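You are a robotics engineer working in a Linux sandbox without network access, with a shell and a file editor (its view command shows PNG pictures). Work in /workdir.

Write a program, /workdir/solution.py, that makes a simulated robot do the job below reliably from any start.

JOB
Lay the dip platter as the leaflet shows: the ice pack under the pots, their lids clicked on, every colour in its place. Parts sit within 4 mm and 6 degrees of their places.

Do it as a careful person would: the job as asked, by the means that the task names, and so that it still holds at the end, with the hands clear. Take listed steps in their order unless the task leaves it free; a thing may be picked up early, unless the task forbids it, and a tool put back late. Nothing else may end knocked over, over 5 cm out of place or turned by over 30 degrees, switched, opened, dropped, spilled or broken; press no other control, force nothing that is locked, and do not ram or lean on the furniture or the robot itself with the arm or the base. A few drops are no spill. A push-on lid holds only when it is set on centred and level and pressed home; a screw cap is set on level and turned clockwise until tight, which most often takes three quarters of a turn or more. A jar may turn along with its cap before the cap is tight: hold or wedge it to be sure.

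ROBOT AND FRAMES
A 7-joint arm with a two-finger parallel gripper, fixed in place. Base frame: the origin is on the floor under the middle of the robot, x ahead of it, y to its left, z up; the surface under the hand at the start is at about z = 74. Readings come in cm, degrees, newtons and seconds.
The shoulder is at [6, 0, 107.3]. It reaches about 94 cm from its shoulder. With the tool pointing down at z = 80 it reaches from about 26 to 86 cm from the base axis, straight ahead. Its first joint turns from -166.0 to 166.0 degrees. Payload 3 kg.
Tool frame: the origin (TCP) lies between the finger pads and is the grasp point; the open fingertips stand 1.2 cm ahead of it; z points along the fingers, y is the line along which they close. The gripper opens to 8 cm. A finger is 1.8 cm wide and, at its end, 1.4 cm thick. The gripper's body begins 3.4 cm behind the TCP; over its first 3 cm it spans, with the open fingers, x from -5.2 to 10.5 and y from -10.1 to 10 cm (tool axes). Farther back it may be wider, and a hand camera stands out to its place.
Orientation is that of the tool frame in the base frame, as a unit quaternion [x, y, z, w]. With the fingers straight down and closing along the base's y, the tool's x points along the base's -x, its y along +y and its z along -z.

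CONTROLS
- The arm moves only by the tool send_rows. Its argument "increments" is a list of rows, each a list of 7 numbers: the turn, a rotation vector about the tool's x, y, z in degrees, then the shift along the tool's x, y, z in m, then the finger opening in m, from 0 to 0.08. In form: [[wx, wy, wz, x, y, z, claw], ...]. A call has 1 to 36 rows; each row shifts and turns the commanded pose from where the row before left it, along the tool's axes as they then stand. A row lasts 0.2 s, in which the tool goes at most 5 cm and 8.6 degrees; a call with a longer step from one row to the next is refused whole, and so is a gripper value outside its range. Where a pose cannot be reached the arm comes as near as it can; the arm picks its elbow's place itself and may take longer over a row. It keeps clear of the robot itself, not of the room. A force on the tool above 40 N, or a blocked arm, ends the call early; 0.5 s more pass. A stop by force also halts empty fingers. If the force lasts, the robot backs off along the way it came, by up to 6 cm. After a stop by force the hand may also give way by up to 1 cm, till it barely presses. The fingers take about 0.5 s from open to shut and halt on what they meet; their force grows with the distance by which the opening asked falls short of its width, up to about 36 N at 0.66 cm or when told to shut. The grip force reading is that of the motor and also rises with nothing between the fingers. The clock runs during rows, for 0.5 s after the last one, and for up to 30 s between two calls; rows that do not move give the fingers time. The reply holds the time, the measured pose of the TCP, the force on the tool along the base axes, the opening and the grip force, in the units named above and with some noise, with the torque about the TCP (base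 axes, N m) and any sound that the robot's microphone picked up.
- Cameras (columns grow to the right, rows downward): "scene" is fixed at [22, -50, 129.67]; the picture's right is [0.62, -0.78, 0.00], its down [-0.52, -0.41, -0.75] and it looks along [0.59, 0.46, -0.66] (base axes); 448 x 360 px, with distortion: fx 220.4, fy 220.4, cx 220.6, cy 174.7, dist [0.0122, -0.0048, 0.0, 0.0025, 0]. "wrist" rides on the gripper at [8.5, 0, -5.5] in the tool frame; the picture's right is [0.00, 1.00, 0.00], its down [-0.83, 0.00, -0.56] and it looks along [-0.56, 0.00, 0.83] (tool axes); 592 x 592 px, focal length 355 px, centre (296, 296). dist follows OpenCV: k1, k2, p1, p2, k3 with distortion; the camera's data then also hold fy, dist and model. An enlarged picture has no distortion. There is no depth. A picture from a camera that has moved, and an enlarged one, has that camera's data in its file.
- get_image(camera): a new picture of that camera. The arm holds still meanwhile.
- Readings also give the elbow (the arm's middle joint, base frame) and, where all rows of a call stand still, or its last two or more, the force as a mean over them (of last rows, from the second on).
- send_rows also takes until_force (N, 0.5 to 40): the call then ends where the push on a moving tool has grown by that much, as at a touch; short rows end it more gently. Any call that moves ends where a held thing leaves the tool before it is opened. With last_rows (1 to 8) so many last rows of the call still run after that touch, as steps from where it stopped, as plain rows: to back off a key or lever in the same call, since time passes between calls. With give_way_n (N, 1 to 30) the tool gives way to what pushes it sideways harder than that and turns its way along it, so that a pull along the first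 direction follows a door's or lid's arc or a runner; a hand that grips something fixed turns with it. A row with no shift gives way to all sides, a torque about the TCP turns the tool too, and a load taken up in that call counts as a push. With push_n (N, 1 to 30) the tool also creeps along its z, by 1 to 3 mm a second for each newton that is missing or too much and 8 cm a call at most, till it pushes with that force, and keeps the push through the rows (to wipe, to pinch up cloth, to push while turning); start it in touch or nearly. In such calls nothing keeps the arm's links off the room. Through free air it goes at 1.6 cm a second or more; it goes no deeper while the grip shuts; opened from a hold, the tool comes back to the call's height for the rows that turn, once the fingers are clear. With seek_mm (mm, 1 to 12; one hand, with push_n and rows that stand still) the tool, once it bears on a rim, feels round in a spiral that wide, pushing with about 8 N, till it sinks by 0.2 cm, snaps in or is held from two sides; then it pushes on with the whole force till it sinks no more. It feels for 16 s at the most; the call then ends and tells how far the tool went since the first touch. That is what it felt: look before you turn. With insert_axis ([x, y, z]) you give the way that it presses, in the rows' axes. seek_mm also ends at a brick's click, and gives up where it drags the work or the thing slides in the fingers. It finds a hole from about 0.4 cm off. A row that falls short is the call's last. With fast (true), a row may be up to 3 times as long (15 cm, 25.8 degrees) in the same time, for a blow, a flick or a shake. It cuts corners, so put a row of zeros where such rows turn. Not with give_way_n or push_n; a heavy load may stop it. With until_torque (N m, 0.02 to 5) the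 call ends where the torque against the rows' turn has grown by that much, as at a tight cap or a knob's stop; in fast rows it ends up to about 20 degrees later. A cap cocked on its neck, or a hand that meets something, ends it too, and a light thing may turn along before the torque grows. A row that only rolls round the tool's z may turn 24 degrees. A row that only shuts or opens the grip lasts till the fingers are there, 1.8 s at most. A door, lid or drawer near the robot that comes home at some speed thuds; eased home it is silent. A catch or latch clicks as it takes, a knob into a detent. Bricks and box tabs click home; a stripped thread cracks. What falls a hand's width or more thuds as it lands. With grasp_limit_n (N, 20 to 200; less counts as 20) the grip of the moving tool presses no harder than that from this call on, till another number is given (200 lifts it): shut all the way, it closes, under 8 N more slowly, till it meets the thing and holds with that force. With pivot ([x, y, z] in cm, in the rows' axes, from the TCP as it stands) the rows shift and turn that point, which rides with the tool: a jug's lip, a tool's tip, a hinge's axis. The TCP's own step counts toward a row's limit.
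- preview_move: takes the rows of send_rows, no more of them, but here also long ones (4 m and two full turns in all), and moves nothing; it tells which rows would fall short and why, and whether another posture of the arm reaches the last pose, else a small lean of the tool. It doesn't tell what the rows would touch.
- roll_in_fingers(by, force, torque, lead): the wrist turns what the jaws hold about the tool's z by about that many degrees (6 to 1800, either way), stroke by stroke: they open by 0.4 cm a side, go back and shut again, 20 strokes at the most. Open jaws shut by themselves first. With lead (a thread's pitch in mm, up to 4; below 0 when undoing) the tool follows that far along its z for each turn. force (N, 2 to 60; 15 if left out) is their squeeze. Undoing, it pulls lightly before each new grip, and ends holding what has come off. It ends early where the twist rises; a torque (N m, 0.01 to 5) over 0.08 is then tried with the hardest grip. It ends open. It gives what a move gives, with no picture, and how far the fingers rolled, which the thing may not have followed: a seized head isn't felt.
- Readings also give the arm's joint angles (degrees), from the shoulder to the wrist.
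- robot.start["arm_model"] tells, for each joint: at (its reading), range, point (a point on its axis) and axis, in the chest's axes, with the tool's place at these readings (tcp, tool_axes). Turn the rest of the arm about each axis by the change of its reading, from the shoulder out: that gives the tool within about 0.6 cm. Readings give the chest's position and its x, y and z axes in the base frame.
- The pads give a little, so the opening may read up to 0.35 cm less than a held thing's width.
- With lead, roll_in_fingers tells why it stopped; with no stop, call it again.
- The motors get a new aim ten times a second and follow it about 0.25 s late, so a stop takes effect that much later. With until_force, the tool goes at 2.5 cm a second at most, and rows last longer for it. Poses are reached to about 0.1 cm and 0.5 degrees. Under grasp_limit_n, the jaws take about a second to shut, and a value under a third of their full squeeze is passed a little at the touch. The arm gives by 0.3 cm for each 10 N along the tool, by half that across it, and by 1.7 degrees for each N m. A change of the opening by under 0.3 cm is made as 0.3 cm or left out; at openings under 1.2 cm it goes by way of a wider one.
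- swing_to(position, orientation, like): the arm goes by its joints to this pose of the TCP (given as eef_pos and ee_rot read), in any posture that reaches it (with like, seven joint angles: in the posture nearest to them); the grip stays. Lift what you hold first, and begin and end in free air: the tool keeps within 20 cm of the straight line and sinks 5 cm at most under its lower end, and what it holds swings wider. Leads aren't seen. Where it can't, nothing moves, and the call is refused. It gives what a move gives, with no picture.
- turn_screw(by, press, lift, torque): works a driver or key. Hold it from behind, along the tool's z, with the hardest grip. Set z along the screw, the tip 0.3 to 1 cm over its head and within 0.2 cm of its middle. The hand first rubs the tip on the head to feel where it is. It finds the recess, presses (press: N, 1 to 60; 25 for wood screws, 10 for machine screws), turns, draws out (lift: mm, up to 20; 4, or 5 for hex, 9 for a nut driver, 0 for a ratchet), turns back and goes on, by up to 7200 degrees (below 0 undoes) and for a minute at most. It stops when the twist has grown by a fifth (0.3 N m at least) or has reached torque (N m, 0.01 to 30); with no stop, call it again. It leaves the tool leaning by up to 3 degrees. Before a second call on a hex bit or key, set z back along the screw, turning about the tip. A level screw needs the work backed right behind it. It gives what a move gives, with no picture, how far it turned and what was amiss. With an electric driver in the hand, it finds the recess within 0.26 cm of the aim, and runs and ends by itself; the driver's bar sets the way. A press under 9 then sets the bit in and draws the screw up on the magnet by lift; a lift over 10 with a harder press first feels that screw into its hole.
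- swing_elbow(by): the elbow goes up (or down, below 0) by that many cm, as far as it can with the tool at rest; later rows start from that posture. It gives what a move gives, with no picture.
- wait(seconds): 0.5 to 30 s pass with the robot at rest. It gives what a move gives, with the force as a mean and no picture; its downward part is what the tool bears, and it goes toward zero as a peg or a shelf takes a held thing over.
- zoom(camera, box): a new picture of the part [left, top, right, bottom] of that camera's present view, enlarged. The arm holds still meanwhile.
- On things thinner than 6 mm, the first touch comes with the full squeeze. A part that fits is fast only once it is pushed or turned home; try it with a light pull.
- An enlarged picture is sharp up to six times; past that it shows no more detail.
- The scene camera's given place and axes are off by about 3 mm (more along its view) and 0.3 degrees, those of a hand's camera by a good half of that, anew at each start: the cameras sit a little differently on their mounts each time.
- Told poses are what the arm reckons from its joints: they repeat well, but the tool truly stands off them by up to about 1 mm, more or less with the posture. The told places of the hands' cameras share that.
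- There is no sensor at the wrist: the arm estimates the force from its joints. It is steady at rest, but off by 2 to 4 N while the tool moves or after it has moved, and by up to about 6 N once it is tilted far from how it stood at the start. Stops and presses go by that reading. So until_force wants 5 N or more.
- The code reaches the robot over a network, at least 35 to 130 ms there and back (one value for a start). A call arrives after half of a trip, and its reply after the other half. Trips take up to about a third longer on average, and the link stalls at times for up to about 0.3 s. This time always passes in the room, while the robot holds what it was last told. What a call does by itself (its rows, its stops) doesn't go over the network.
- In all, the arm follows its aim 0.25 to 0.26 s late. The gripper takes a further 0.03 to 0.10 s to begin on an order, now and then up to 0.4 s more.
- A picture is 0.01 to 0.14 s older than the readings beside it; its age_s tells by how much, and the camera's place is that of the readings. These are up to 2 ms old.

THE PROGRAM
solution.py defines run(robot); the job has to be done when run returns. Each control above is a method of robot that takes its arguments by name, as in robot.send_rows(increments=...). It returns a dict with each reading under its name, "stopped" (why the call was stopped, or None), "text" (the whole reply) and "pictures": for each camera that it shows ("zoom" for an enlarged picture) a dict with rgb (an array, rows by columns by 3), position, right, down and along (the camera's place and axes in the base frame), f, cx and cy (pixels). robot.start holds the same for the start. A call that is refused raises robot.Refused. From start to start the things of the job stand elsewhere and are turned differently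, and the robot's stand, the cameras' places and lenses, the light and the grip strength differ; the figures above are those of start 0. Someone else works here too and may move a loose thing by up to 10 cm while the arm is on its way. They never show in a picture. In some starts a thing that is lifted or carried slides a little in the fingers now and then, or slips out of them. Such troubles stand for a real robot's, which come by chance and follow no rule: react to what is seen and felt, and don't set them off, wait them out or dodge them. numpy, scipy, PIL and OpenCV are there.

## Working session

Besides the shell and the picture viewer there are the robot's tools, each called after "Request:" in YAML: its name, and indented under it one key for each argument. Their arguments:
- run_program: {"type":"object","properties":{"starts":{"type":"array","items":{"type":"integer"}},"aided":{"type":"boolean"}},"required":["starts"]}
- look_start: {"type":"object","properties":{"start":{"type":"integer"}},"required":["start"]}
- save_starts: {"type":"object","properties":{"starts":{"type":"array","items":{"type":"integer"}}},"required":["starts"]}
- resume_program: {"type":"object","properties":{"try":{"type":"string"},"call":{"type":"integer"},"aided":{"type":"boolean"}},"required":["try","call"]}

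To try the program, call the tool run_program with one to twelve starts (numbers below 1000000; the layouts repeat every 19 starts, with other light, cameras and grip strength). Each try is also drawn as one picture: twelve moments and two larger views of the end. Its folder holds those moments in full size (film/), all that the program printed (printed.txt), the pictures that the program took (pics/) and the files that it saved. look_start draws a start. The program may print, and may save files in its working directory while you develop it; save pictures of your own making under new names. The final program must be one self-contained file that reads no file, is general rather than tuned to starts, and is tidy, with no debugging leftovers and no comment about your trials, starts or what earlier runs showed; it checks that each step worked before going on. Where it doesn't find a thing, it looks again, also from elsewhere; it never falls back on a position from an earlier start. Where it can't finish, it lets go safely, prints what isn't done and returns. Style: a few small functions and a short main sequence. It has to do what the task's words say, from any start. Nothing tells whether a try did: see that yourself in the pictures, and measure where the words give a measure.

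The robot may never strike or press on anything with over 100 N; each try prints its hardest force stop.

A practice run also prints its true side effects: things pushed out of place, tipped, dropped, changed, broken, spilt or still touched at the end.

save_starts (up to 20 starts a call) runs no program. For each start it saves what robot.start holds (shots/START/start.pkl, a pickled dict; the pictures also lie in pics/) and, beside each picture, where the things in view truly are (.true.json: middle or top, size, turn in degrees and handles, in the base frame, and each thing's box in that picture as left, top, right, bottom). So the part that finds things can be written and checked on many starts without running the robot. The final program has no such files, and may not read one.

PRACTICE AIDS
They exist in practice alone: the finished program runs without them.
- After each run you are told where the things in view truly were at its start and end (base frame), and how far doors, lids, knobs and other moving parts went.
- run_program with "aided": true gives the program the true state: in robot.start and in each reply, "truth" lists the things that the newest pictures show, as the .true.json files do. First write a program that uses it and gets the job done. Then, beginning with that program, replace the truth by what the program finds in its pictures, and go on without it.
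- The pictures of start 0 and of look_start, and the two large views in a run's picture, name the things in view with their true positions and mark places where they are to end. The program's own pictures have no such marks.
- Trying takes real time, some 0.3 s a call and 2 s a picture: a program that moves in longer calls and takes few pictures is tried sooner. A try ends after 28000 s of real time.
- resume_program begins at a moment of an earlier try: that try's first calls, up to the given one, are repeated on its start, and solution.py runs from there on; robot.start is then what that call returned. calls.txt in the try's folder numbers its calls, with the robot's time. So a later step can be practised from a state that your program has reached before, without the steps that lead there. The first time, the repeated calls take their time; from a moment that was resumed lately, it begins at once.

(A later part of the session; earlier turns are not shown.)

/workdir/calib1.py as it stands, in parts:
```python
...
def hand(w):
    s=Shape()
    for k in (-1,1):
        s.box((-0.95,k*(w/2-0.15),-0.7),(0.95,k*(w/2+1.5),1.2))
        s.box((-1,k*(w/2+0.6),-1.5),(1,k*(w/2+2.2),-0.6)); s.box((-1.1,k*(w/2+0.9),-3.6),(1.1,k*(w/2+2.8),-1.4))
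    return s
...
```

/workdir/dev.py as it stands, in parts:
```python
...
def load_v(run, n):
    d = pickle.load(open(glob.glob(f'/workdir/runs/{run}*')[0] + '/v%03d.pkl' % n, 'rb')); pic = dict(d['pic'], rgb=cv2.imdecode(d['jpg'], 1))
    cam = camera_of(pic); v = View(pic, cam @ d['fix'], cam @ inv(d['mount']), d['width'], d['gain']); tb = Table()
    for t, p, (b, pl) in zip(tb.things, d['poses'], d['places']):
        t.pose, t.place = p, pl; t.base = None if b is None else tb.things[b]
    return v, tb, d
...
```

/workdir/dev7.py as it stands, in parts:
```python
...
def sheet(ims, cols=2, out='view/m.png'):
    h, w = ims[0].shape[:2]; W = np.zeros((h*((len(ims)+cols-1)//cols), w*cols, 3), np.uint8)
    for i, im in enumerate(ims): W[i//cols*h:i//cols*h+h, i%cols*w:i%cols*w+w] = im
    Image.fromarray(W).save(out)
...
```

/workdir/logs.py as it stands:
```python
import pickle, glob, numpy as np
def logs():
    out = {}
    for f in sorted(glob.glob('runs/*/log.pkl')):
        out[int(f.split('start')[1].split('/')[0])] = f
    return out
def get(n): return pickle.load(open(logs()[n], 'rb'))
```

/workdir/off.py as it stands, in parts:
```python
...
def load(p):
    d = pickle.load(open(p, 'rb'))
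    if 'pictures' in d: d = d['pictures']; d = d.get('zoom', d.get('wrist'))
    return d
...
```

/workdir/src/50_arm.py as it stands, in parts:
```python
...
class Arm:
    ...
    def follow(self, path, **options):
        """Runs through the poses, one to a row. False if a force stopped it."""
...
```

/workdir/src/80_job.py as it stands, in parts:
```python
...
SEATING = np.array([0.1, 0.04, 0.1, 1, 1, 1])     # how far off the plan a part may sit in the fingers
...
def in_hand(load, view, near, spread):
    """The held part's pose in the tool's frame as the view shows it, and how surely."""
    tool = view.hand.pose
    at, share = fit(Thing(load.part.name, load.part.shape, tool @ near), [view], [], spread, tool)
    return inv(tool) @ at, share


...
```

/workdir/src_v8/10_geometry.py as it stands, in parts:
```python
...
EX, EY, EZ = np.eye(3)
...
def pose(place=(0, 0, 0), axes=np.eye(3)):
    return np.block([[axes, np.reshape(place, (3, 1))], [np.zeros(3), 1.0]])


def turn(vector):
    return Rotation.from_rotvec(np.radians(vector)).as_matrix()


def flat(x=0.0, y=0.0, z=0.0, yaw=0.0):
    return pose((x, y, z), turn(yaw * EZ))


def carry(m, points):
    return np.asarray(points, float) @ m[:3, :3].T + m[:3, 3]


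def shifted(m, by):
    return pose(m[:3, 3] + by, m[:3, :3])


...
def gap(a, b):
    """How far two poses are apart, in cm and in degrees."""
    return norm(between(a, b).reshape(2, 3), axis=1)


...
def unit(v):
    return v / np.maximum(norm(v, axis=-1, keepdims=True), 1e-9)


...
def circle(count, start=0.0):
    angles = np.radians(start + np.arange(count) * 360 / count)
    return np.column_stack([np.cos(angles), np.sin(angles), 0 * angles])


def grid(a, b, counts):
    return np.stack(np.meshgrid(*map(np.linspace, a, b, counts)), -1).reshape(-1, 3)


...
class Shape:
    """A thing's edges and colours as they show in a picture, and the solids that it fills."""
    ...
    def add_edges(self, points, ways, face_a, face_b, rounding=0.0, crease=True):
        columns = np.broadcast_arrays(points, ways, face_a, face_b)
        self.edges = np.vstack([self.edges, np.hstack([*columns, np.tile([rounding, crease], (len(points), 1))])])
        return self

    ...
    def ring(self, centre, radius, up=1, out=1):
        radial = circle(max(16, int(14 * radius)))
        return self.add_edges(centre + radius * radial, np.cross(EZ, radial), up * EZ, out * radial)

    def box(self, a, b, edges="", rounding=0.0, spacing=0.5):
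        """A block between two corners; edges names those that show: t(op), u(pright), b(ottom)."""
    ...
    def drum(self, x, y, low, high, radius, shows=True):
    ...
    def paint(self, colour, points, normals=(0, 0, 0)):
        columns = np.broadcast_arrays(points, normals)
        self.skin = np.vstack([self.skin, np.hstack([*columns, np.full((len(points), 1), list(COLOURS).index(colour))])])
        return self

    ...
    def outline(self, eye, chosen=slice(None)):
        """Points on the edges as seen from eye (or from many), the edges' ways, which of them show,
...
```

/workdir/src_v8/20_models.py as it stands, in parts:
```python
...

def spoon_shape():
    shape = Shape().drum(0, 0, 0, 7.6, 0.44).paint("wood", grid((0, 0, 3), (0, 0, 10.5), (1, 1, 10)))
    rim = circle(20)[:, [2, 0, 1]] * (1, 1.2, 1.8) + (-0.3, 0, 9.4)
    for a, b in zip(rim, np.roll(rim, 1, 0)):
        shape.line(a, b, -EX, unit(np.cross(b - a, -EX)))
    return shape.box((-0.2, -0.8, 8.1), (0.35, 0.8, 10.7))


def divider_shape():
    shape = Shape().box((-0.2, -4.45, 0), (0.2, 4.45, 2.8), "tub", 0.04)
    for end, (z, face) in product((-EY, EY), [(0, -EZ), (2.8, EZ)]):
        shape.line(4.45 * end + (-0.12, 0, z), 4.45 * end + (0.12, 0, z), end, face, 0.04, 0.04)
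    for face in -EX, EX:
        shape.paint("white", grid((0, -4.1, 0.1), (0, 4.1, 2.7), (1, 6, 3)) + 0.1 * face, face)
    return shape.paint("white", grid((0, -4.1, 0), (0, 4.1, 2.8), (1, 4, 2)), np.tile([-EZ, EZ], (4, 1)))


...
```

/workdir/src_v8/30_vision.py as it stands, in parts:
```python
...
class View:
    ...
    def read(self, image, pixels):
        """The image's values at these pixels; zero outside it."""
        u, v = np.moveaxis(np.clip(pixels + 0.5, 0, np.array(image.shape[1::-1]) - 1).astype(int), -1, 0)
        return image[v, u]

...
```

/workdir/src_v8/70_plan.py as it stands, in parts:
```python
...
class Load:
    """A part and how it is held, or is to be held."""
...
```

```bash
cd /workdir && cat dev.py hooks.py drops.py build.sh sp.sh t_hand.py
```

```text
import glob, pickle, json, time, sys, os
for f in sorted(glob.glob('/workdir/src/[0-9]*.py')): exec(compile(open(f).read(), f, 'exec'))
from PIL import Image
from logs import get
np.set_printoptions(precision=2, suppress=True, linewidth=170)
CAM = pose((8.5,0,-5.5), np.array([[0,1,0],[-0.8267,0,-0.5626],[-0.5626,0,0.8267]]).T)
def overlay(view, things, others=(), scale=2):
    im = cv2.resize(np.clip(view.rgb,0,255).astype(np.uint8), None, fx=scale, fy=scale, interpolation=cv2.INTER_CUBIC)
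    for t in things:
        eye = carry(inv(t.pose), view.camera[:3,3]); p, w, ok, _ = t.shape.outline(eye)
        ok &= ~t.shape.hides(eye, p, -0.05); P = carry(t.pose, p[ok])
        P = P[~view.hidden(P, [o for o in list(things)+list(others) if o is not t] + [view.hand]*(t.name!='fingers'))]
        for a in view.project(P):
            if abs(a).max() < 3000: cv2.circle(im, tuple(np.round(((a+.5)*scale-.5)*16).astype(int)), 20, (255,0,255), -1, cv2.LINE_AA, 4)
    return im
def sheet(ims, cols=2, out='view/m.png'):
    h, w = ims[0].shape[:2]; W = np.zeros((h*((len(ims)+cols-1)//cols), w*cols, 3), np.uint8)
    for i, im in enumerate(ims): W[i//cols*h:i//cols*h+h, i%cols*w:i%cols*w+w] = im
    Image.fromarray(W).save(out)
def truth(layout):
    T = []
    for f in ('scene', 'wrist'):
        for t in json.load(open(f'/workdir/shots/{layout}/pics/000_{f}.true.json'))['things']:
            if not any(t['name']==u['name'] and t['centre']==u['centre'] for u in T): T.append(t)
    return T
def start_of(layout): return pickle.load(open(f'/workdir/shots/{layout}/start.pkl','rb'))
def reading(s): return pose(s['eef_pos'], Rotation.from_quat(s['ee_rot']).as_matrix())
def tpose(t): return flat(t['centre'][0], t['centre'][1], t['foot_top_z'][0], t['yaw']+90)
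def load_v(run, n):
    d = pickle.load(open(glob.glob(f'/workdir/runs/{run}*')[0] + '/v%03d.pkl' % n, 'rb')); pic = dict(d['pic'], rgb=cv2.imdecode(d['jpg'], 1))
    cam = camera_of(pic); v = View(pic, cam @ d['fix'], cam @ inv(d['mount']), d['width'], d['gain']); tb = Table()
    for t, p, (b, pl) in zip(tb.things, d['poses'], d['places']):
        t.pose, t.place = p, pl; t.base = None if b is None else tb.things[b]
    return v, tb, d
def crop(v, point, half, size=400, im=None, scale=1):
    c = v.project(np.array(point, float)); im = np.clip(v.rgb, 0, 255).astype(np.uint8) if im is None else im
    k = size / (2 * half); M = np.array([[k / scale, 0, size / 2 - k * c[0]], [0, k / scale, size / 2 - k * c[1]]])
    return cv2.warpAffine(im, M, (size, size), flags=cv2.INTER_CUBIC)


# ================= DEV HOOKS =================
import pickle as _pk, time as _tm, traceback as _tb
np.set_printoptions(precision=2, suppress=True, linewidth=200)
_D = dict(n=0, truth=[], arm=None, table=None, t0=_tm.time(), calls=0, clock=0)
_LOG = []
def _log(*a): _LOG.append('%3d c%d t%.0f ' % (_D['n'], _D['calls'], _D['clock']) + ' '.join(str(x) for x in a))
def _tname(t): return {'dip spoon':'spoon','white divider':'divider','clear pot lid':'lid','red pepper bundle':'pepper bundle','white radish bundle':'radish bundle','baby corn bundle':'corn bundle','bamboo platter':'platter'}.get(t['name'], t['name'].replace(' dip', ''))
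_H = {'platter':4.8,'ice pack':1.8,'pot holder':2.8,'lid':1.4,'spoon':11.2,'divider':2.8}
def _err(thing, at=None):
    at = thing.pose if at is None else at
    c = [t for t in _D['truth'] if _tname(t) == thing.name]
    if not c or at is None: return ''
    mid = carry(at, (0, 0, _H.get(thing.name, 5.2 if 'pot' in thing.name else 3.45) / 2)); t = min(c, key=lambda t: norm(mid - t['centre']))
    if norm(mid - t['centre']) > 4: return '(true far %s)' % np.array(t['centre'])
    S = _D['table'].boards.pose
    return 'ERR %s yaw %.1f tilt %.0f/%.0f' % ((mid - t['centre']) @ S[:3, :3], (yaw_of(at) - t['yaw'] - 90 + 90) % 180 - 90, np.degrees(np.arccos(min(1, at[2, 2]))), t['tilt'])
def _st(at): return None if at is None else (inv(_D['table'].boards.pose) @ at)[:3, 3]
class _Robot:
    def __init__(s, r): s.r, s.start, s.Refused = r, r.start, r.Refused
    def __getattr__(s, k):
        def call(**kw):
            rep = getattr(s.r, k)(**kw); _D['calls'] += 1; _D['clock'] = rep.get('clock', _D['clock'])
            _D['text'] = rep.get('text', '')
            if k == 'get_image': _D['truth'] = rep.get('truth', [])
            if rep.get('stopped') or rep.get('heard'): _log('   ', k, str(rep.get('stopped'))[:50], rep.get('heard'), 'F', rep.get('wrist_force'), 'w', rep.get('width'), _st(pose(rep['eef_pos'])) if _D['table'].boards.pose is not None else '')
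            return rep
        return call
def _wrap(owner, name, after=None, before=None):
    f = getattr(owner, name) if owner else globals()[name]
    def g(*a, **k):
        if before: before(*a, **k)
        try: r = f(*a, **k)
        except Setback as e:
            _log('  !!', name, e); raise
        if after: after(r, *a, **k)
        return r
    setattr(owner, name, g) if owner else globals().__setitem__(name, g)
def _pic(r, arm):
    _D['n'] += 1; t = _D['table']
    _pk.dump(dict(pic={k: v for k, v in r.items() if k != 'rgb'}, jpg=cv2.imencode('.png', r['rgb'])[1], fix=arm.camera_fix, mount=arm.mount, gain=arm.gain, width=arm.width, truth=_D['truth'],
                  poses=[x.pose for x in t.things], places=[(x.base and t.things.index(x.base), x.place) for x in t.things], load=arm.load and (t.things.index(arm.load.part), arm.load.pose, None)), open('v%03d.pkl' % _D['n'], 'wb'))
_wrap(Arm, 'picture', _pic)
_wrap(Arm, '__init__', lambda r, a, *k: _D.update(arm=a))
_wrap(Table, '__init__', lambda r, t: _D.update(table=t))
_wrap(None, 'judged', lambda r, *a: _D['js'].append(round(float(r[1]), 2)))
_D['js'] = []
def _js(): j = _D['js'][-8:]; _D['js'] = []; return j
_wrap(Table, 'search', lambda r, t, th, v: _log('search', th.name, r, _js(), _st(th.pose), _err(th)))
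_wrap(Table, 'confirm', lambda r, t, th, *a: _log('confirm', th.name, r, _js(), _st(th.pose), _err(th), 'off %.2f %.1f' % tuple(misplacement(th)) if th.base and misplacement(th)[0] < 3 else ''))
_wrap(None, 'plan_for', lambda r, t, p, *a, **k: _log('plan', p.name, *(['NONE'] if r is None else ['PARK' if r.spot is not None else '', 'pick', stance(r.grasp)[3:].round(), 'put', stance(r.target)[3:].round(), 'open %.1f' % r.opening])))
_wrap(None, 'in_hand', lambda r, *a: _D['js'].append(round(float(r[1]), 2)))
_wrap(None, 'follow_slide', lambda r, l, v: _log('  inhand', _js()[-6:], 'SLID %s' % between(_D['was'], l.pose) if l.view is v else '', 'w', _D['arm'].width, _err(l.part)), lambda l, v: _D.update(was=l.pose))
_wrap(None, 'fit', lambda r, *a: _D.update(q=r[1]))
_wrap(None, 'go_in', lambda r, a, l, *k: _log('  go_in', r, 'dz %.2f' % (a.pose - l.target)[2, 3]))
_wrap(None, 'rub', lambda r, a, s: _log('  rub', np.array(s)[-1], _st(a.pose), a.force))
_wrap(Arm, 'feel_in', lambda r, a: _log('  FEEL sank %.2f' % r, _D['text'][:160].replace('\n', ' ')))
_wrap(None, 'check', lambda r, a, t, p: _log('CHECK', p.name, 'off %.2f %.1f' % tuple(misplacement(p))))
_wrap(None, 'find_base', lambda r, t, p, v: _log('  base', r, 'q %.2f' % _D['q'], 'vis %.2f' % edges_in_view(v, p.base, [v.hand, *t.others(p.base)])[-1], _st(p.base.pose), _err(p.base)))
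_wrap(Arm, 'lower', lambda r, a, *k: _log('  lower', k, 'left %.2f' % r, 'F', a.force))
_wrap(Arm, 'move_exactly', lambda r, a, g: gap(a.pose, g)[0] > 0.06 and _log('  exact', between(g, a.pose)))
_wrap(None, 'freeing_stroke', lambda r, t, p, *a: _log('STROKE', p.name, r @ t.boards.pose[:3, :3]))
for _n in ('press_on', 'lies_flat', 'recover', 'survey', 'draw_home', 'look_over', 'put_aside'): _wrap(None, _n, None, (lambda n: lambda *a, **k: _log(n))(_n))
_run = run
for _n in ('pick_up', 'put_down', 'hover_over'): _wrap(None, _n)
def run(robot):
    try: _run(_Robot(robot))
    except Exception: print(_tb.format_exc()[-900:]); _log(_tb.format_exc())
    finally:
        print('pics', _D['n'], 'calls', _D['calls'], 'real %.0f' % (_tm.time() - _D['t0']))
        open('log.txt', 'w').write('\n'.join(_LOG) + '\n')

# ---- deliberate drops
_R = np.random.default_rng()
_follow = Arm.follow
def _dfollow(arm, path, **o):
    k = _D.get('count')
    if arm.load and k is not None:
        if k < len(path) and not o:
            _D['count'] = None; part = arm.load.part; part._dropped = getattr(part, '_dropped', 0) + 1
            path = list(path[:k + 2])
            steps = [(between(a, b).reshape(2, 3) @ a[:3, :3]) for a, b in zip([arm.aim, *path], path)]
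            rows = [[*sw, *sh / 100, (0 if i < k else min(arm.width + 0.7, 8)) / 100] for i, (sh, sw) in enumerate(steps)]
            arm.note(arm.robot.send_rows(increments=np.array(rows + [[0] * 6 + rows[-1][-1:]] * 2).tolist())); arm.aim = arm.pose
            _log('DROP', part.name, _st(arm.pose @ arm.load.pose))
            part.pose, arm.load = arm.pose @ arm.load.pose, None
            raise Setback('dropped on purpose')
        _D['count'] = k - len(path)
    return _follow(arm, path, **o)
Arm.follow = _dfollow
def _arm_drop(r, arm, table, load):
    if not getattr(load.part, '_dropped', 0) and _R.random() < _DROP.get(load.part.name.split()[-1], 0): _D['count'] = int(_R.integers(0, 34 if load.part.name == 'spoon' else 22))
_wrap(None, 'pick_up', _arm_drop)
_wrap(None, 'follow_slide', None, lambda *a: _D.update(count=None))
_lay_all, _recover = lay_all, recover
def recover(arm, table, part):
    _D['recs'] = _D.get('recs', 0) + 1
    if _D['recs'] > 9 + 4 * ('bundle' in part.name or part.name == 'divider') or _tm.time() - _D['t0'] > _DROP.get('limit', 6000): raise Setback('too many recoveries')
    _recover(arm, table, part)
_fa = find_again
def find_again(arm, table, part):
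    _D['fa'] = _D.get('fa', 0) + 1
    if _D['fa'] > _D['recs'] + 1: raise Setback('cut')
    return _fa(arm, table, part)
def _try(arm, table, parts):
    _D['recs'] = _D['fa'] = 0
    try: _lay_all(arm, table, parts); return True
    except Setback as e:
        _log('FAILED', e); print('FAILED', e)
        if arm.load or parts[0].name in ('ice pack', 'pot holder') or 'pot' in parts[0].name: raise
def lay_all(arm, table, parts):
    if parts[0].name != 'spoon' or not _DROP.get('cycles'): return _try(arm, table, parts)
    for k, part in enumerate(list(parts)):
        for n in range(_DROP['cycles']):
            if _tm.time() - _D['t0'] > _DROP.get('limit', 6000): break
            part._dropped = 0
            if not _try(arm, table, [part]): break
            _log('RECOVERED', _D['recs'])
            if n + 1 < _DROP['cycles']:
                try: carry_over(arm, table, plan_for(table, part, arm.pose, aside=True)); part.detours = 0; part.misses = []; part.doubts = []
                except Setback: _D['recs'] = _D['fa'] = 0; recover(arm, table, part)
if len(_DROP) > 1:
    def look_over(arm, table): return True
_lift = Arm.lift
def _slift(arm, height):
    l = arm.load
    if l and height == 2.5 and l.part.name == 'spoon' and l.part.pose[2, 2] > 0.99 and l.width < 1 and l.spot is None and _R.random() < _DROP.get('slide', 0):
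        far = _R.uniform(0.8, 2.4); arm.load = None; arm.grip(arm.width + 0.6); arm.move_exactly(shifted(arm.aim, far * EZ)); arm.grip(0.0, grasp_limit_n=32); arm.load = l
        _log('SLIDE', far, arm.width); _lift(arm, height); l.part._dropped = 1
    else: _lift(arm, height)
Arm.lift = _slift
_wrap(None, 'sticks_in', lambda r, v, s: _log('  STICKS', r, v.read(v.free, v.project(carry(s, grid((0, 0, 2.3), (0, 0, 3.0), (1, 1, 5))))).sum()))
#!/bin/sh
cd /workdir; cat src/[0-9]*.py > solution.py
[ "$1" = dev ] && cat hooks.py >> solution.py
[ -n "$2" ] && { echo "_DROP = dict($2)" >> solution.py; cat drops.py >> solution.py; }
python undefined.py; wc -l solution.py
#!/bin/sh
awk -v a=$2 -v b=$3 '$1+0>=a && $1+0<=b' runs/$1/log.txt | grep -v -E "confirm (platter|leaflet|.*pot|lid|.*bundle|divider|ice)|search (platter|leaflet|.*pot|lid|.*bundle|divider|ice)| survey$| recover$| base True| exact|send_rows stopped in row|  lower|!! (pick_up|go_in|move_ex)" | sed -E 's/ c[0-9]+ t[0-9]+//; s/\[(0\.[0-9]+, ){3,}/[../; s/ +/ /g; s/clock.*//' | cut -c1-150 | uniq
from plain import *
run='034_start103'; arm=arm_of(run); sp=Table().parts['spoons'][0]
v0,v1,v2=view_of(arm,run,386,0.78),view_of(arm,run,393,0.66),view_of(arm,run,401,0.66)
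at=inv(v0.hand.pose)@flat(77.9,26.2,74.8,45); print(at)
load=Load(sp,at,0.88,1.9,flat(),view=v0)
old,q=in_hand(load,v0,at,SEATING); print(between(at,old),q)
for v in v1,v2:
    print('slides',[round(in_hand(load,v,shifted(old,far*EZ),SEATING/10)[1],2) for far in np.arange(0,3,0.2)])
    t=time.time()
    res=[(in_hand(load,v,pose(axes=turn(a*EY))@shifted(old,far*EZ),(0.1,0.04,0.1,1,3,1)),far,a) for far in np.arange(0,3,0.3) for a in range(-30,31,10)]
    res.sort(key=lambda r:-r[0][1]); print(time.time()-t)
    for r in res[:6]: print(round(r[0][1],2),r[1:],between(old,r[0][0]))
    v.best=res[0][0][0]
l2=copy(load); follow_slide(l2,v1); print('follow',between(at,l2.pose))
ims=[]
for v,p in (v0,old),(v1,v1.best),(v2,v2.best):
    sp.pose=v.hand.pose@p; ims.append(overlay(v,[sp])[500:1130,400:800])
sheet(ims,3)
t=time.time(); l3=copy(l2); follow_slide(l3,v2); print('follow2',between(at,l3.pose),time.time()-t)
print(sticks_in(v0,flat(77.9,26.2,74.8,45)),sticks_in(v2,flat(77.9,26.2,74.8,45)),sticks_in(v2,flat(83.2,31.5,74.8,45)))
for v,p in (v0,old),(v1,l2.pose),(v2,l3.pose):
    sp.pose=v.hand.pose@p; ims.append(overlay(v,[sp])[500:1130,400:800])
sheet(ims[3:],3)
```

```bash
cd /workdir && cat > /tmp/e1.py <<'EOF'
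exec(open('sub.py').read())
s=open('src/20_models.py').read()
a=s.index('def spoon_shape():'); b=s.index('def divider_shape():')
s=s[:a]+'''def spoon_shape():
    """It stands on its handle; the hollow of the bowl faces against x."""
    shape = Shape().drum(0, 0, 0.1, 7.85, 0.44).ring(0.1 * EZ, 0.44, up=-1).paint("wood", grid((0, 0, 3), (0, 0, 10.5), (1, 1, 10)))
    hoops = [size * circle(20)[:, [2, 0, 1]] * (1, 1.22, 1.76) + (x, 0, 9.44) for x, size in [(-0.33, 1), (-0.04, 0.95), (0.34, 0.5), (0.35, 0)]]
    before = -EX
    for hoop, behind in zip(hoops, hoops[1:]):
        ways = np.roll(hoop, -1, 0) - hoop
        faces = unit(np.cross(ways, behind - hoop))
        for share in 0.25, 0.75:
            shape.add_edges(hoop + share * ways, unit(ways), before, faces, crease=hoop is hoops[0])
            shape.add_edges(hoop + share * (behind - hoop), unit(behind - hoop), np.roll(faces, 1, 0), faces, crease=False)
        before = faces
    return shape.box((-0.28, -0.8, 8.2), (-0.05, 0.8, 10.6)).box((-0.05, -0.45, 8.7), (0.3, 0.45, 10.1)).box((-0.28, -0.35, 7.75), (-0.05, 0.35, 11.1))


'''+s[b:]
open('src/20_models.py','w').write(s)
EOF
python /tmp/e1.py; ls runs | tail -14; cat > t_tr.py <<'EOF'
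from dev import *
for run in ('036_start107','036_start108','036_start109','036_start110','035_start103'):
    v,tb,d=load_v(run,50); print(run,len(d['truth']),len(glob.glob(f'runs/{run}/v*.pkl')))
sh=spoon_shape(); print(len(sh.edges))
eye=np.array([0,8.5,14.]); print(sh.outline(eye)[2].sum()); eye=np.array([10,0,14.]); print(sh.outline(eye)[2].sum()); eye=np.array([-10,0,14.]); print(sh.outline(eye)[2].sum())
EOF
python t_tr.py; grep -h -E "SLIDE|inhand" runs/036_start1*/log.txt | grep -E "SLID" | cut -c1-190 | head -50
```

```text
033_start68
033_start69
034_start100
034_start101
034_start102
034_start103
035_start103
035_start104
035_start105
035_start106
036_start107
036_start108
036_start109
036_start110
036_start107 16 283
036_start108 16 323
036_start109 16 262
036_start110 16 267
035_start103 16 93
344
95
95
91
 55 c345 t558 SLIDE 1.8748689588084806 0.67
 56 c352 t568   inhand [0.23, 0.46, 0.2, 0.5, 0.15, 0.49] SLID [-0.41 -0.25  1.61  1.48 -2.67 -0.16] w 0.65 ERR [ 0.05 -0.08  0.21] yaw 0.3 tilt 3/2
 60 c391 t686   inhand [0.17, 0.49, 0.25, 0.58, 0.3, 0.58] SLID [-1.54  0.25 -0.22 -1.43 -8.87 -0.5 ] w 0.68 ERR [ 0.95 -0.91 -0.14] yaw 0.5 tilt 8/13
123 c671 t1310   inhand [0.06, 0.35, 0.01, 0.33, 0.09, 0.09] SLID [-0.06 -0.   -1.85  0.06 36.11  0.05] w 2.41 (true far [ 76.1 -36.5  80.4])
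 88 c511 t914   inhand [0.15, 0.72, 0.47, 0.7, 0.4, 0.7] SLID [-0.28  0.19  0.37 -0.55 -2.74  1.23] w 2.19 ERR [-0.04  0.    0.2 ] yaw -7.1 tilt 3/2
168 c857 t1684 SLIDE 0.8377688704694043 0.7
178 c916 t1766 SLIDE 1.6642264315652247 0.67
179 c923 t1778   inhand [0.23, 0.4, 0.24, 0.53, 0.21, 0.53] SLID [ 0.87  0.14  1.25 -0.74  5.39  0.27] w 0.65 ERR [ 0.02 -0.43  0.4 ] yaw -0.1 tilt 5/1
199 c1043 t2036 SLIDE 2.1040245302499505 0.65
200 c1050 t2046   inhand [0.23, 0.46, 0.31, 0.62, 0.12, 0.64] SLID [-0.87  0.23  1.6  -1.33 -4.98  0.22] w 0.63 ERR [0.04 0.07 0.52] yaw -0.5 tilt 5/3
184 c998 t1789 SLIDE 0.9524568760854154 0.7
189 c1031 t1845 SLIDE 0.9440009466350056 0.7
 45 c299 t468 SLIDE 1.222550544658658 0.68
 46 c307 t480   inhand [0.43, 0.43, 0.24, 0.38, 0.2, 0.41] SLID [ 0.02  0.    2.55 -0.    0.    0.  ] w 0.68 ERR [ 0.02 -0.29 -1.24] yaw -0.0 tilt 1/1
 55 c355 t548 SLIDE 1.8026379677153062 0.65
 56 c363 t562   inhand [0.25, 0.41, 0.19, 0.49, 0.1, 0.49] SLID [-0.86  0.26  1.6  -1.53 -5.34  0.25] w 0.65 ERR [-0.05  0.19  0.26] yaw -0.6 tilt 5/1
 58 c383 t621   inhand [0.26, 0.49, 0.32, 0.53, 0.28, 0.52] SLID [ 2.65 -0.12  0.29  0.88 14.82  0.49] w 0.68 ERR [ 0.04 -0.51 -0.35] yaw -0.9 tilt 15/11
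 74 c475 t826 SLIDE 0.8664278364943668 0.72
 84 c538 t914 SLIDE 1.7973282920429408 0.65
161 c976 t1784 SLIDE 1.5231307931188858 0.68
```

```bash
cd /workdir && cat > t_ds.py <<'EOF'
from dev import *
import re
items=[]
for r in sorted(glob.glob('runs/0[23]*')):
    run=os.path.basename(r)
    if not os.path.exists(r+'/log.txt') or not os.path.exists(r+'/v010.pkl'): continue
    L=open(r+'/log.txt').read().split('\n')
    ns=sorted({int(l.split()[0]) for l in L if '  inhand' in l})
    for n in ns:
        try: d=pickle.load(open(r+'/v%03d.pkl'%n,'rb'))
        except Exception: continue
        if not d['truth'] or not d['load'] or d['load'][0] not in (11,12): continue
        m=n-1
        while m>0 and (pickle.load(open(r+'/v%03d.pkl'%m,'rb'))['load']): m-=1
        items.append((run,m,n))
pickle.dump(items,open('spoon_items.pkl','wb')); print(len(items)); 
from collections import Counter; print(Counter(i[0] for i in items))
v,tb,d=load_v('036_start107',60); print([t for t in d['truth'] if 'spoon' in t['name']])
EOF
time python t_ds.py; du -sh runs; df -h /workdir | tail -1
```

```text
267
Counter({'036_start109': 33, '027_start54': 24, '036_start110': 24, '027_start56': 22, '027_start57': 20, '027_start55': 18, '036_start108': 17, '032_start59': 12, '032_start62': 12, '032_start60': 6, '033_start66': 6, '033_start69': 6, '036_start107': 6, '022_start67': 5, '032_start61': 5, '030_start86': 4, '033_start64': 4, '020_start46': 3, '021_start39': 3, '026_start51': 3, '020_start39': 2, '020_start40': 2, '021_start41': 2, '021_start44': 2, '021_start48': 2, '022_start42': 2, '022_start43': 2, '022_start65': 2, '026_start50': 2, '030_start58': 2, '030_start84': 2, '033_start68': 2, '035_start103': 2, '035_start104': 2, '035_start105': 2, '035_start106': 2, '023_start52': 1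, '026_start53': 1})
[{'name': 'dip spoon', 'centre': [76.1, -36.5, 80.4], 'size': [2.4, 0.9, 11.2], 'yaw': -90.0, 'tilt': 0, 'foot_top_z': [74.8, 86.0]}, {'name': 'dip spoon', 'centre': [68.4, -36.0, 87.0], 'size': [2.4, 0.9, 11.2], 'yaw': -45.0, 'tilt': 13, 'foot_top_z': [81.3, 92.7]}]
12G	runs
/dev/vda        252G   14G   69G  17% /
real	0m5.013s
user	0m0.776s
sys	0m0.328s
```

```bash
cd /workdir && cat > t_fs.py <<'EOF'
from dev import *
items=pickle.load(open('spoon_items.pkl','rb'))
def true_in_hand(v,d):
    T=[t for t in d['truth'] if 'spoon' in t['name']]
    if not T: return None
    t=min(T,key=lambda t:norm(v.hand.pose[:3,3]-t['centre']))
    if norm(v.hand.pose[:3,3]-t['centre'])>8: return None
    return carry(inv(v.hand.pose),t['centre']),t['tilt']
def seqs(which=None):
    S={}
    for run,m,n in items:
        if run[:3]>='027' and (not which or any(w in run for w in which)): S.setdefault((run,m),[]).append(n)
    return S
def evaluate(follow,which=None,verbose=True):
    E=[]
    for (run,m),ns in seqs(which).items():
        v0,tb,d0=load_v(run,m); load=None
        for n in ns[:3]:
            v,tb,d=load_v(run,n); sp=tb.things[d['load'][0]]
            if load is None: load=Load(sp,d['load'][1],0.88,2,flat(),view=v0); nominal=load.pose
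            load.part=sp
            tr=true_in_hand(v,d)
            if tr is None: continue
            t=time.time(); follow(load,v); t=time.time()-t
            c=carry(load.pose,5.6*EZ); tilt=np.degrees(np.arccos(min(1,(v.hand.pose@load.pose)[2,2])))
            moved=tr[0]-carry(nominal,5.6*EZ)
            E.append((*(c-tr[0]),tilt-tr[1],norm(moved),nominal[2,2]))
            if verbose and (norm(moved)>0.35 or norm(c-tr[0])>0.25 or abs(tilt-tr[1])>2): print(run[4:],n,'w%.2f'%d['width'],'ax%.2f'%nominal[2,2],'moved',moved,'err',c-tr[0],'tilt %.1f/%d'%(tilt,tr[1]),'q%.2f'%in_hand(load,v,load.pose,SEATING/10)[1],'%.1fs'%t)
    E=np.array(E)
    for name,sel in ('still',E[:,4]<=0.35),('moved',E[:,4]>0.35):
        if sel.any(): print(name,sel.sum(),'median',np.median(E[sel,:4],0),'rms',np.sqrt((E[sel,:4]**2).mean(0)))
if __name__=='__main__': evaluate(follow_slide,sys.argv[1:])
EOF
time python t_fs.py 036
```

```text
start107 56 w0.65 ax-1.00 moved [-0.07 -0.16  1.83] err [ 0.09  0.04 -0.18] tilt 1.9/2 q0.69 3.3s
start107 57 w0.65 ax-1.00 moved [ 0.11 -0.15  1.66] err [-0.09  0.03 -0.01] tilt 2.6/7 q0.56 0.7s
start107 58 w0.65 ax-1.00 moved [ 0.08 -0.09  1.53] err [-0.06 -0.03  0.12] tilt 3.3/8 q0.50 0.7s
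start108 169 w0.70 ax-1.00 moved [-0.28 -0.03  0.75] err [0.28 0.03 0.05] tilt 0.5/0 q0.69 0.6s
start108 179 w0.65 ax-1.00 moved [-0.08  0.09  1.67] err [ 0.09 -0.09 -0.02] tilt 0.6/1 q0.32 0.7s
start108 180 w0.65 ax-1.00 moved [-0.1   0.09  1.45] err [0.01 0.01 0.17] tilt 6.3/6 q0.80 0.7s
start108 181 w0.68 ax-1.00 moved [-0.05  0.06  1.4 ] err [-0.06 -0.01  0.12] tilt 6.1/6 q0.80 2.9s
start108 200 w0.63 ax-0.99 moved [-0.38  0.15  2.22] err [ 0.36 -0.04  0.02] tilt 2.9/3 q0.60 2.8s
start108 201 w0.63 ax-0.99 moved [-0.3   0.1   2.03] err [0.28 0.01 0.21] tilt 7.6/7 q0.55 0.7s
start108 202 w0.65 ax-0.99 moved [-0.26  0.05  1.85] err [0.01 0.05 1.46] tilt 7.5/6 q0.47 0.7s
start108 243 w0.78 ax-0.00 moved [-0.28 -0.02  0.04] err [ 0.28  0.02 -0.04] tilt 89.7/90 q0.48 0.5s
start109 185 w0.70 ax-1.00 moved [ 0.16 -0.12  0.91] err [-0.16  0.12  0.29] tilt 0.0/3 q0.67 0.6s
start109 190 w0.70 ax-1.00 moved [-0.05 -0.09  0.92] err [0.04 0.09 0.33] tilt 0.4/0 q0.62 0.7s
start109 211 w0.78 ax-0.26 moved [-0.39 -0.01 -0.16] err [0.39 0.01 0.16] tilt 89.9/90 q0.31 1.1s
start109 227 w0.73 ax-1.00 moved [-0.14 -0.12  0.5 ] err [ 0.14  0.12 -0.5 ] tilt 0.0/4 q0.46 0.7s
start109 228 w0.73 ax-1.00 moved [-0.19 -0.06  0.25] err [ 0.19  0.06 -0.25] tilt 0.5/7 q0.50 0.7s
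start109 229 w0.76 ax-1.00 moved [-0.21 -0.07  0.1 ] err [ 0.21  0.07 -0.1 ] tilt 0.6/10 q0.44 0.6s
start110 46 w0.68 ax-1.00 moved [-0.28  0.03  1.31] err [ 0.29 -0.03 -0.16] tilt 0.9/1 q0.62 0.6s
start110 56 w0.65 ax-1.00 moved [-0.15  0.06  1.88] err [-0.05  0.05 -0.06] tilt 2.3/1 q0.64 3.2s
start110 57 w0.65 ax-1.00 moved [-0.08  0.1   1.7 ] err [-0.12  0.01  0.12] tilt 4.3/5 q0.52 0.6s
start110 58 w0.68 ax-1.00 moved [0.39 0.1  1.56] err [-0.05 -0.04  0.07] tilt 12.2/11 q0.60 3.2s
start110 75 w0.68 ax-1.00 moved [0.43 0.01 0.95] err [-0.43 -0.01 -0.95] tilt 0.0/6 q0.37 0.7s
start110 80 w0.72 ax-1.00 moved [ 0.08 -0.01  0.12] err [-0.08  0.01 -0.12] tilt 0.6/4 q0.29 0.7s
start110 85 w0.65 ax-1.00 moved [ 0.11 -0.03  1.67] err [-0.12  0.03  0.08] tilt 0.4/3 q0.42 0.7s
start110 86 w0.65 ax-1.00 moved [0.13 0.02 1.53] err [-0.14 -0.02  0.22] tilt 1.0/2 q0.41 0.7s
start110 87 w0.68 ax-1.00 moved [ 0.02 -0.02  1.48] err [-0.03  0.02  0.27] tilt 0.6/3 q0.44 0.7s
start110 106 w0.76 ax-1.00 moved [-0.25  0.06  0.17] err [ 0.26 -0.06  0.93] tilt 0.6/5 q0.55 0.7s
start110 107 w0.80 ax-1.00 moved [-0.28  0.1  -0.21] err [ 0.29 -0.1   1.31] tilt 0.9/6 q0.53 0.7s
start110 108 w0.80 ax-1.00 moved [-0.46  0.08 -0.42] err [ 0.47 -0.08  1.52] tilt 0.7/6 q0.36 0.7s
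still 25 median [ 0.05  0.04 -0.03 -0.03] rms [0.13 0.07 0.2  2.61]
moved 24 median [ 0.01  0.01  0.12 -0.28] rms [0.22 0.06 0.57 2.72]
real	0m53.892s
user	0m53.831s
sys	0m0.084s
```

```bash
cd /workdir && cat > t_fs2.py <<'EOF'
from t_fs import *
ims=[]
for run,n in [('036_start107',55),('036_start107',56),('036_start107',57),('036_start108',179),('036_start108',201),('036_start110',75),('036_start110',85),('036_start110',107)]:
    v,tb,d=load_v(run,n)
    ims.append(cv2.resize(np.clip(v.rgb,0,255).astype(np.uint8)[220:592,236:356],None,fx=2,fy=2,interpolation=cv2.INTER_CUBIC))
sheet(ims,8)
EOF
python t_fs2.py
```

```text
(no output)
```

View /workdir/view/m.png

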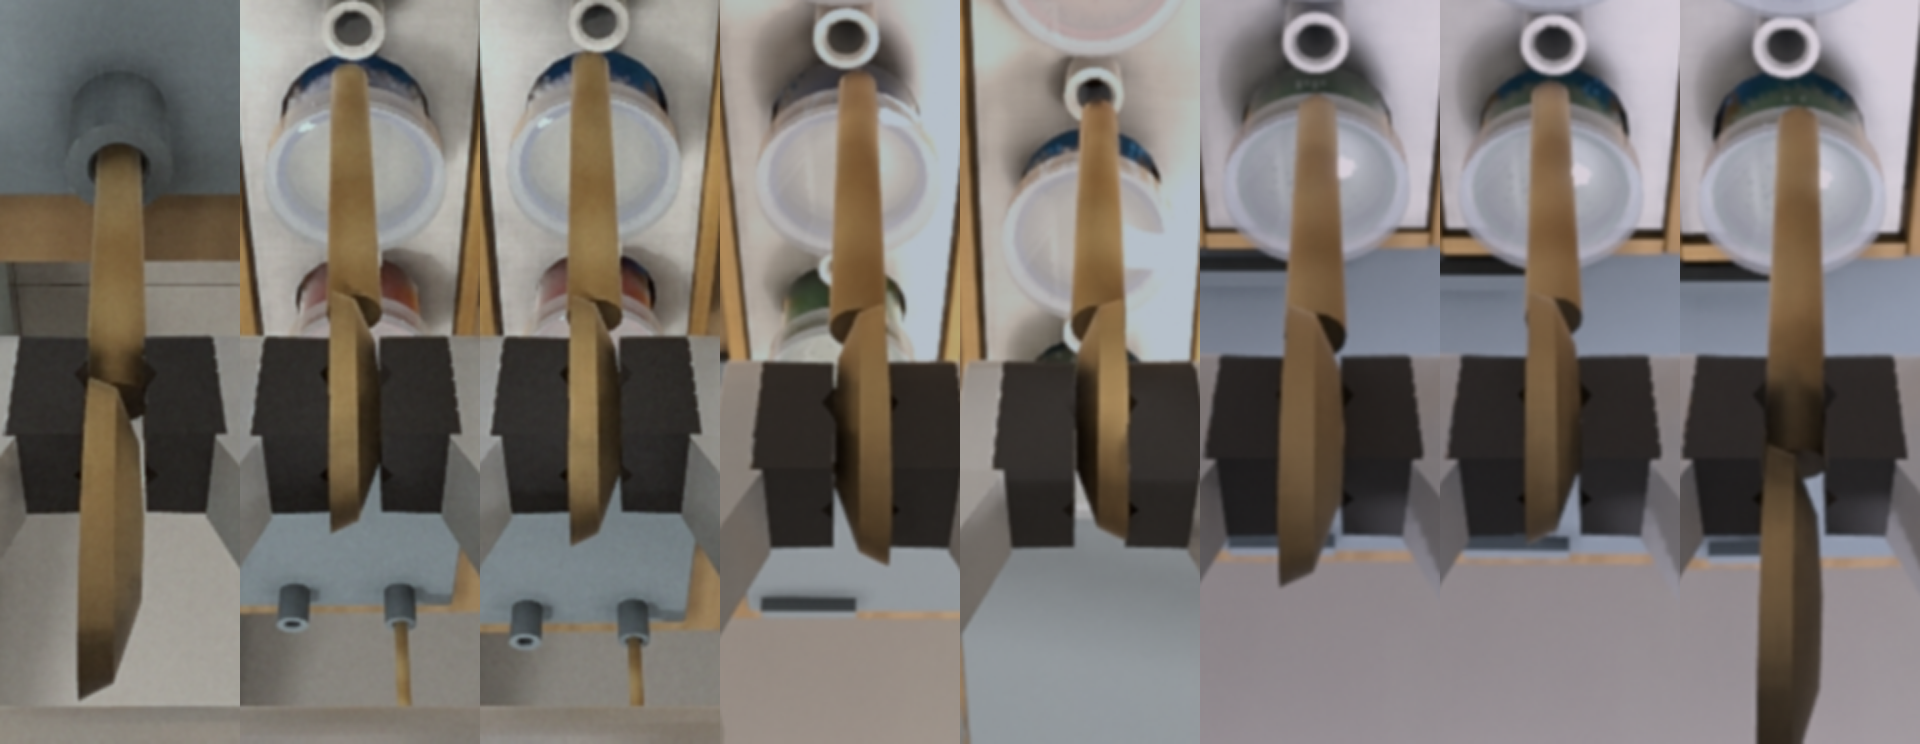

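```bash
cd /workdir && cat > t_fs3.py <<'EOF'
from t_fs import *
def follow(load, view):
    old,was = in_hand(load, load.view, load.pose, SEATING)
    down = unit(-view.hand.pose[2, :3] * (1, 0, 1))
    seen, sure = in_hand(load, view, load.pose, SEATING)
    slid = [shifted(old, far * way) for way in ([down] if down[2] > 0.97 else [down, EZ]) for far in np.arange(-0.6, load.part.kind.sag, 0.25)]
    res=[in_hand(load, view, pose(axes=turn(angle * EY)) @ at, SP) for angle, at in product(range(-24, 25, 4), slid)]
    new,q=max(res,key=lambda seen: seen[1] - gap(seen[0], old) @ (0.01, 0.002))
    new,q=in_hand(load,view,new,SP)
    load.pose=new
    load.q=q
SP=np.array([0.12,0.08,0.12,1.5,2,1.5])
evaluate(follow,sys.argv[1:])
EOF
time python t_fs3.py 036
```

```text
start107 56 w0.65 ax-1.00 moved [-0.07 -0.16  1.83] err [ 0.09  0.05 -0.13] tilt 1.5/2 q0.76 2.1s
start107 57 w0.65 ax-1.00 moved [ 0.11 -0.15  1.66] err [ 0.06  0.06 -0.06] tilt 4.9/7 q0.77 2.1s
start107 58 w0.65 ax-1.00 moved [ 0.08 -0.09  1.53] err [ 0.09  0.01 -0.08] tilt 6.0/8 q0.78 2.0s
start108 169 w0.70 ax-1.00 moved [-0.28 -0.03  0.75] err [0.25 0.04 0.03] tilt 1.6/0 q0.80 2.1s
start108 179 w0.65 ax-1.00 moved [-0.08  0.09  1.67] err [ 0.14 -0.    0.06] tilt 0.9/1 q0.78 2.1s
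start108 180 w0.65 ax-1.00 moved [-0.1   0.09  1.45] err [0.02 0.01 0.16] tilt 6.6/6 q0.81 2.1s
start108 181 w0.68 ax-1.00 moved [-0.05  0.06  1.4 ] err [-0.   -0.01  0.09] tilt 6.4/6 q0.82 2.1s
start108 200 w0.63 ax-0.99 moved [-0.38  0.15  2.22] err [ 0.25 -0.02 -0.  ] tilt 2.1/3 q0.77 2.0s
start108 201 w0.63 ax-0.99 moved [-0.3   0.1   2.03] err [0.17 0.02 0.07] tilt 6.2/7 q0.79 2.2s
start108 202 w0.65 ax-0.99 moved [-0.26  0.05  1.85] err [0.05 0.05 0.11] tilt 5.0/6 q0.79 2.1s
start108 217 w2.26 ax0.00 moved [-0.17  0.01  0.07] err [0.23 0.09 0.11] tilt 88.3/90 q0.77 2.6s
start109 185 w0.70 ax-1.00 moved [ 0.16 -0.12  0.91] err [-0.25  0.12  0.23] tilt 2.4/3 q0.77 2.2s
start109 190 w0.70 ax-1.00 moved [-0.05 -0.09  0.92] err [-0.    0.09  0.08] tilt 0.7/0 q0.81 2.2s
start109 211 w0.78 ax-0.26 moved [-0.39 -0.01 -0.16] err [ 0.14  0.02 -0.22] tilt 87.3/90 q0.76 3.9s
start109 222 w0.76 ax-1.00 moved [-0.2  -0.1   0.03] err [ 0.25  0.1  -0.63] tilt 1.7/1 q0.67 2.2s
start109 227 w0.73 ax-1.00 moved [-0.14 -0.12  0.5 ] err [-0.19  0.12  0.25] tilt 3.9/4 q0.68 2.2s
start109 228 w0.73 ax-1.00 moved [-0.19 -0.06  0.25] err [-0.25  0.08  0.32] tilt 5.9/7 q0.64 2.2s
start109 229 w0.76 ax-1.00 moved [-0.21 -0.07  0.1 ] err [-0.34  0.08  0.33] tilt 8.7/10 q0.65 2.2s
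start110 46 w0.68 ax-1.00 moved [-0.28  0.03  1.31] err [ 0.2  -0.01 -0.2 ] tilt 1.9/1 q0.76 2.2s
start110 56 w0.65 ax-1.00 moved [-0.15  0.06  1.88] err [ 0.13  0.04 -0.19] tilt 1.6/1 q0.75 2.2s
start110 57 w0.65 ax-1.00 moved [-0.08  0.1   1.7 ] err [ 0.1  -0.01 -0.12] tilt 4.9/5 q0.73 2.1s
start110 58 w0.68 ax-1.00 moved [0.39 0.1  1.56] err [ 0.14 -0.06 -0.12] tilt 11.6/11 q0.76 2.1s
start110 75 w0.68 ax-1.00 moved [0.43 0.01 0.95] err [-0.56 -0.01  0.52] tilt 2.9/6 q0.56 2.1s
start110 80 w0.72 ax-1.00 moved [ 0.08 -0.01  0.12] err [-0.13 -0.   -0.45] tilt 0.8/4 q0.50 2.2s
start110 85 w0.65 ax-1.00 moved [ 0.11 -0.03  1.67] err [-0.18 -0.05  0.04] tilt 2.1/3 q0.68 2.2s
start110 86 w0.65 ax-1.00 moved [0.13 0.02 1.53] err [-0.04 -0.08  0.06] tilt 1.3/2 q0.61 2.3s
start110 87 w0.68 ax-1.00 moved [ 0.02 -0.02  1.48] err [-0.16 -0.02  0.04] tilt 2.3/3 q0.67 2.2s
start110 106 w0.76 ax-1.00 moved [-0.25  0.06  0.17] err [ 0.26 -0.04 -0.61] tilt 5.6/5 q0.68 2.2s
start110 107 w0.80 ax-1.00 moved [-0.28  0.1  -0.21] err [ 0.29 -0.09 -0.55] tilt 6.4/6 q0.69 2.1s
start110 108 w0.80 ax-1.00 moved [-0.46  0.08 -0.42] err [ 0.41 -0.06 -0.65] tilt 5.7/6 q0.71 2.2s
start110 140 w0.80 ax-0.00 moved [-0.04 -0.08  0.15] err [ 0.02  0.11 -0.45] tilt 85.5/90 q0.63 2.4s
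start110 156 w0.76 ax-0.61 moved [-0.15  0.09  0.07] err [ 0.15 -0.12 -0.4 ] tilt 0.9/2 q0.71 3.8s
still 25 median [0.02 0.06 0.02 0.51] rms [0.15 0.08 0.26 1.48]
moved 24 median [ 0.09  0.    0.03 -0.44] rms [0.21 0.06 0.24 1.23]
real	2m10.550s
user	2m8.921s
sys	0m0.208s
```

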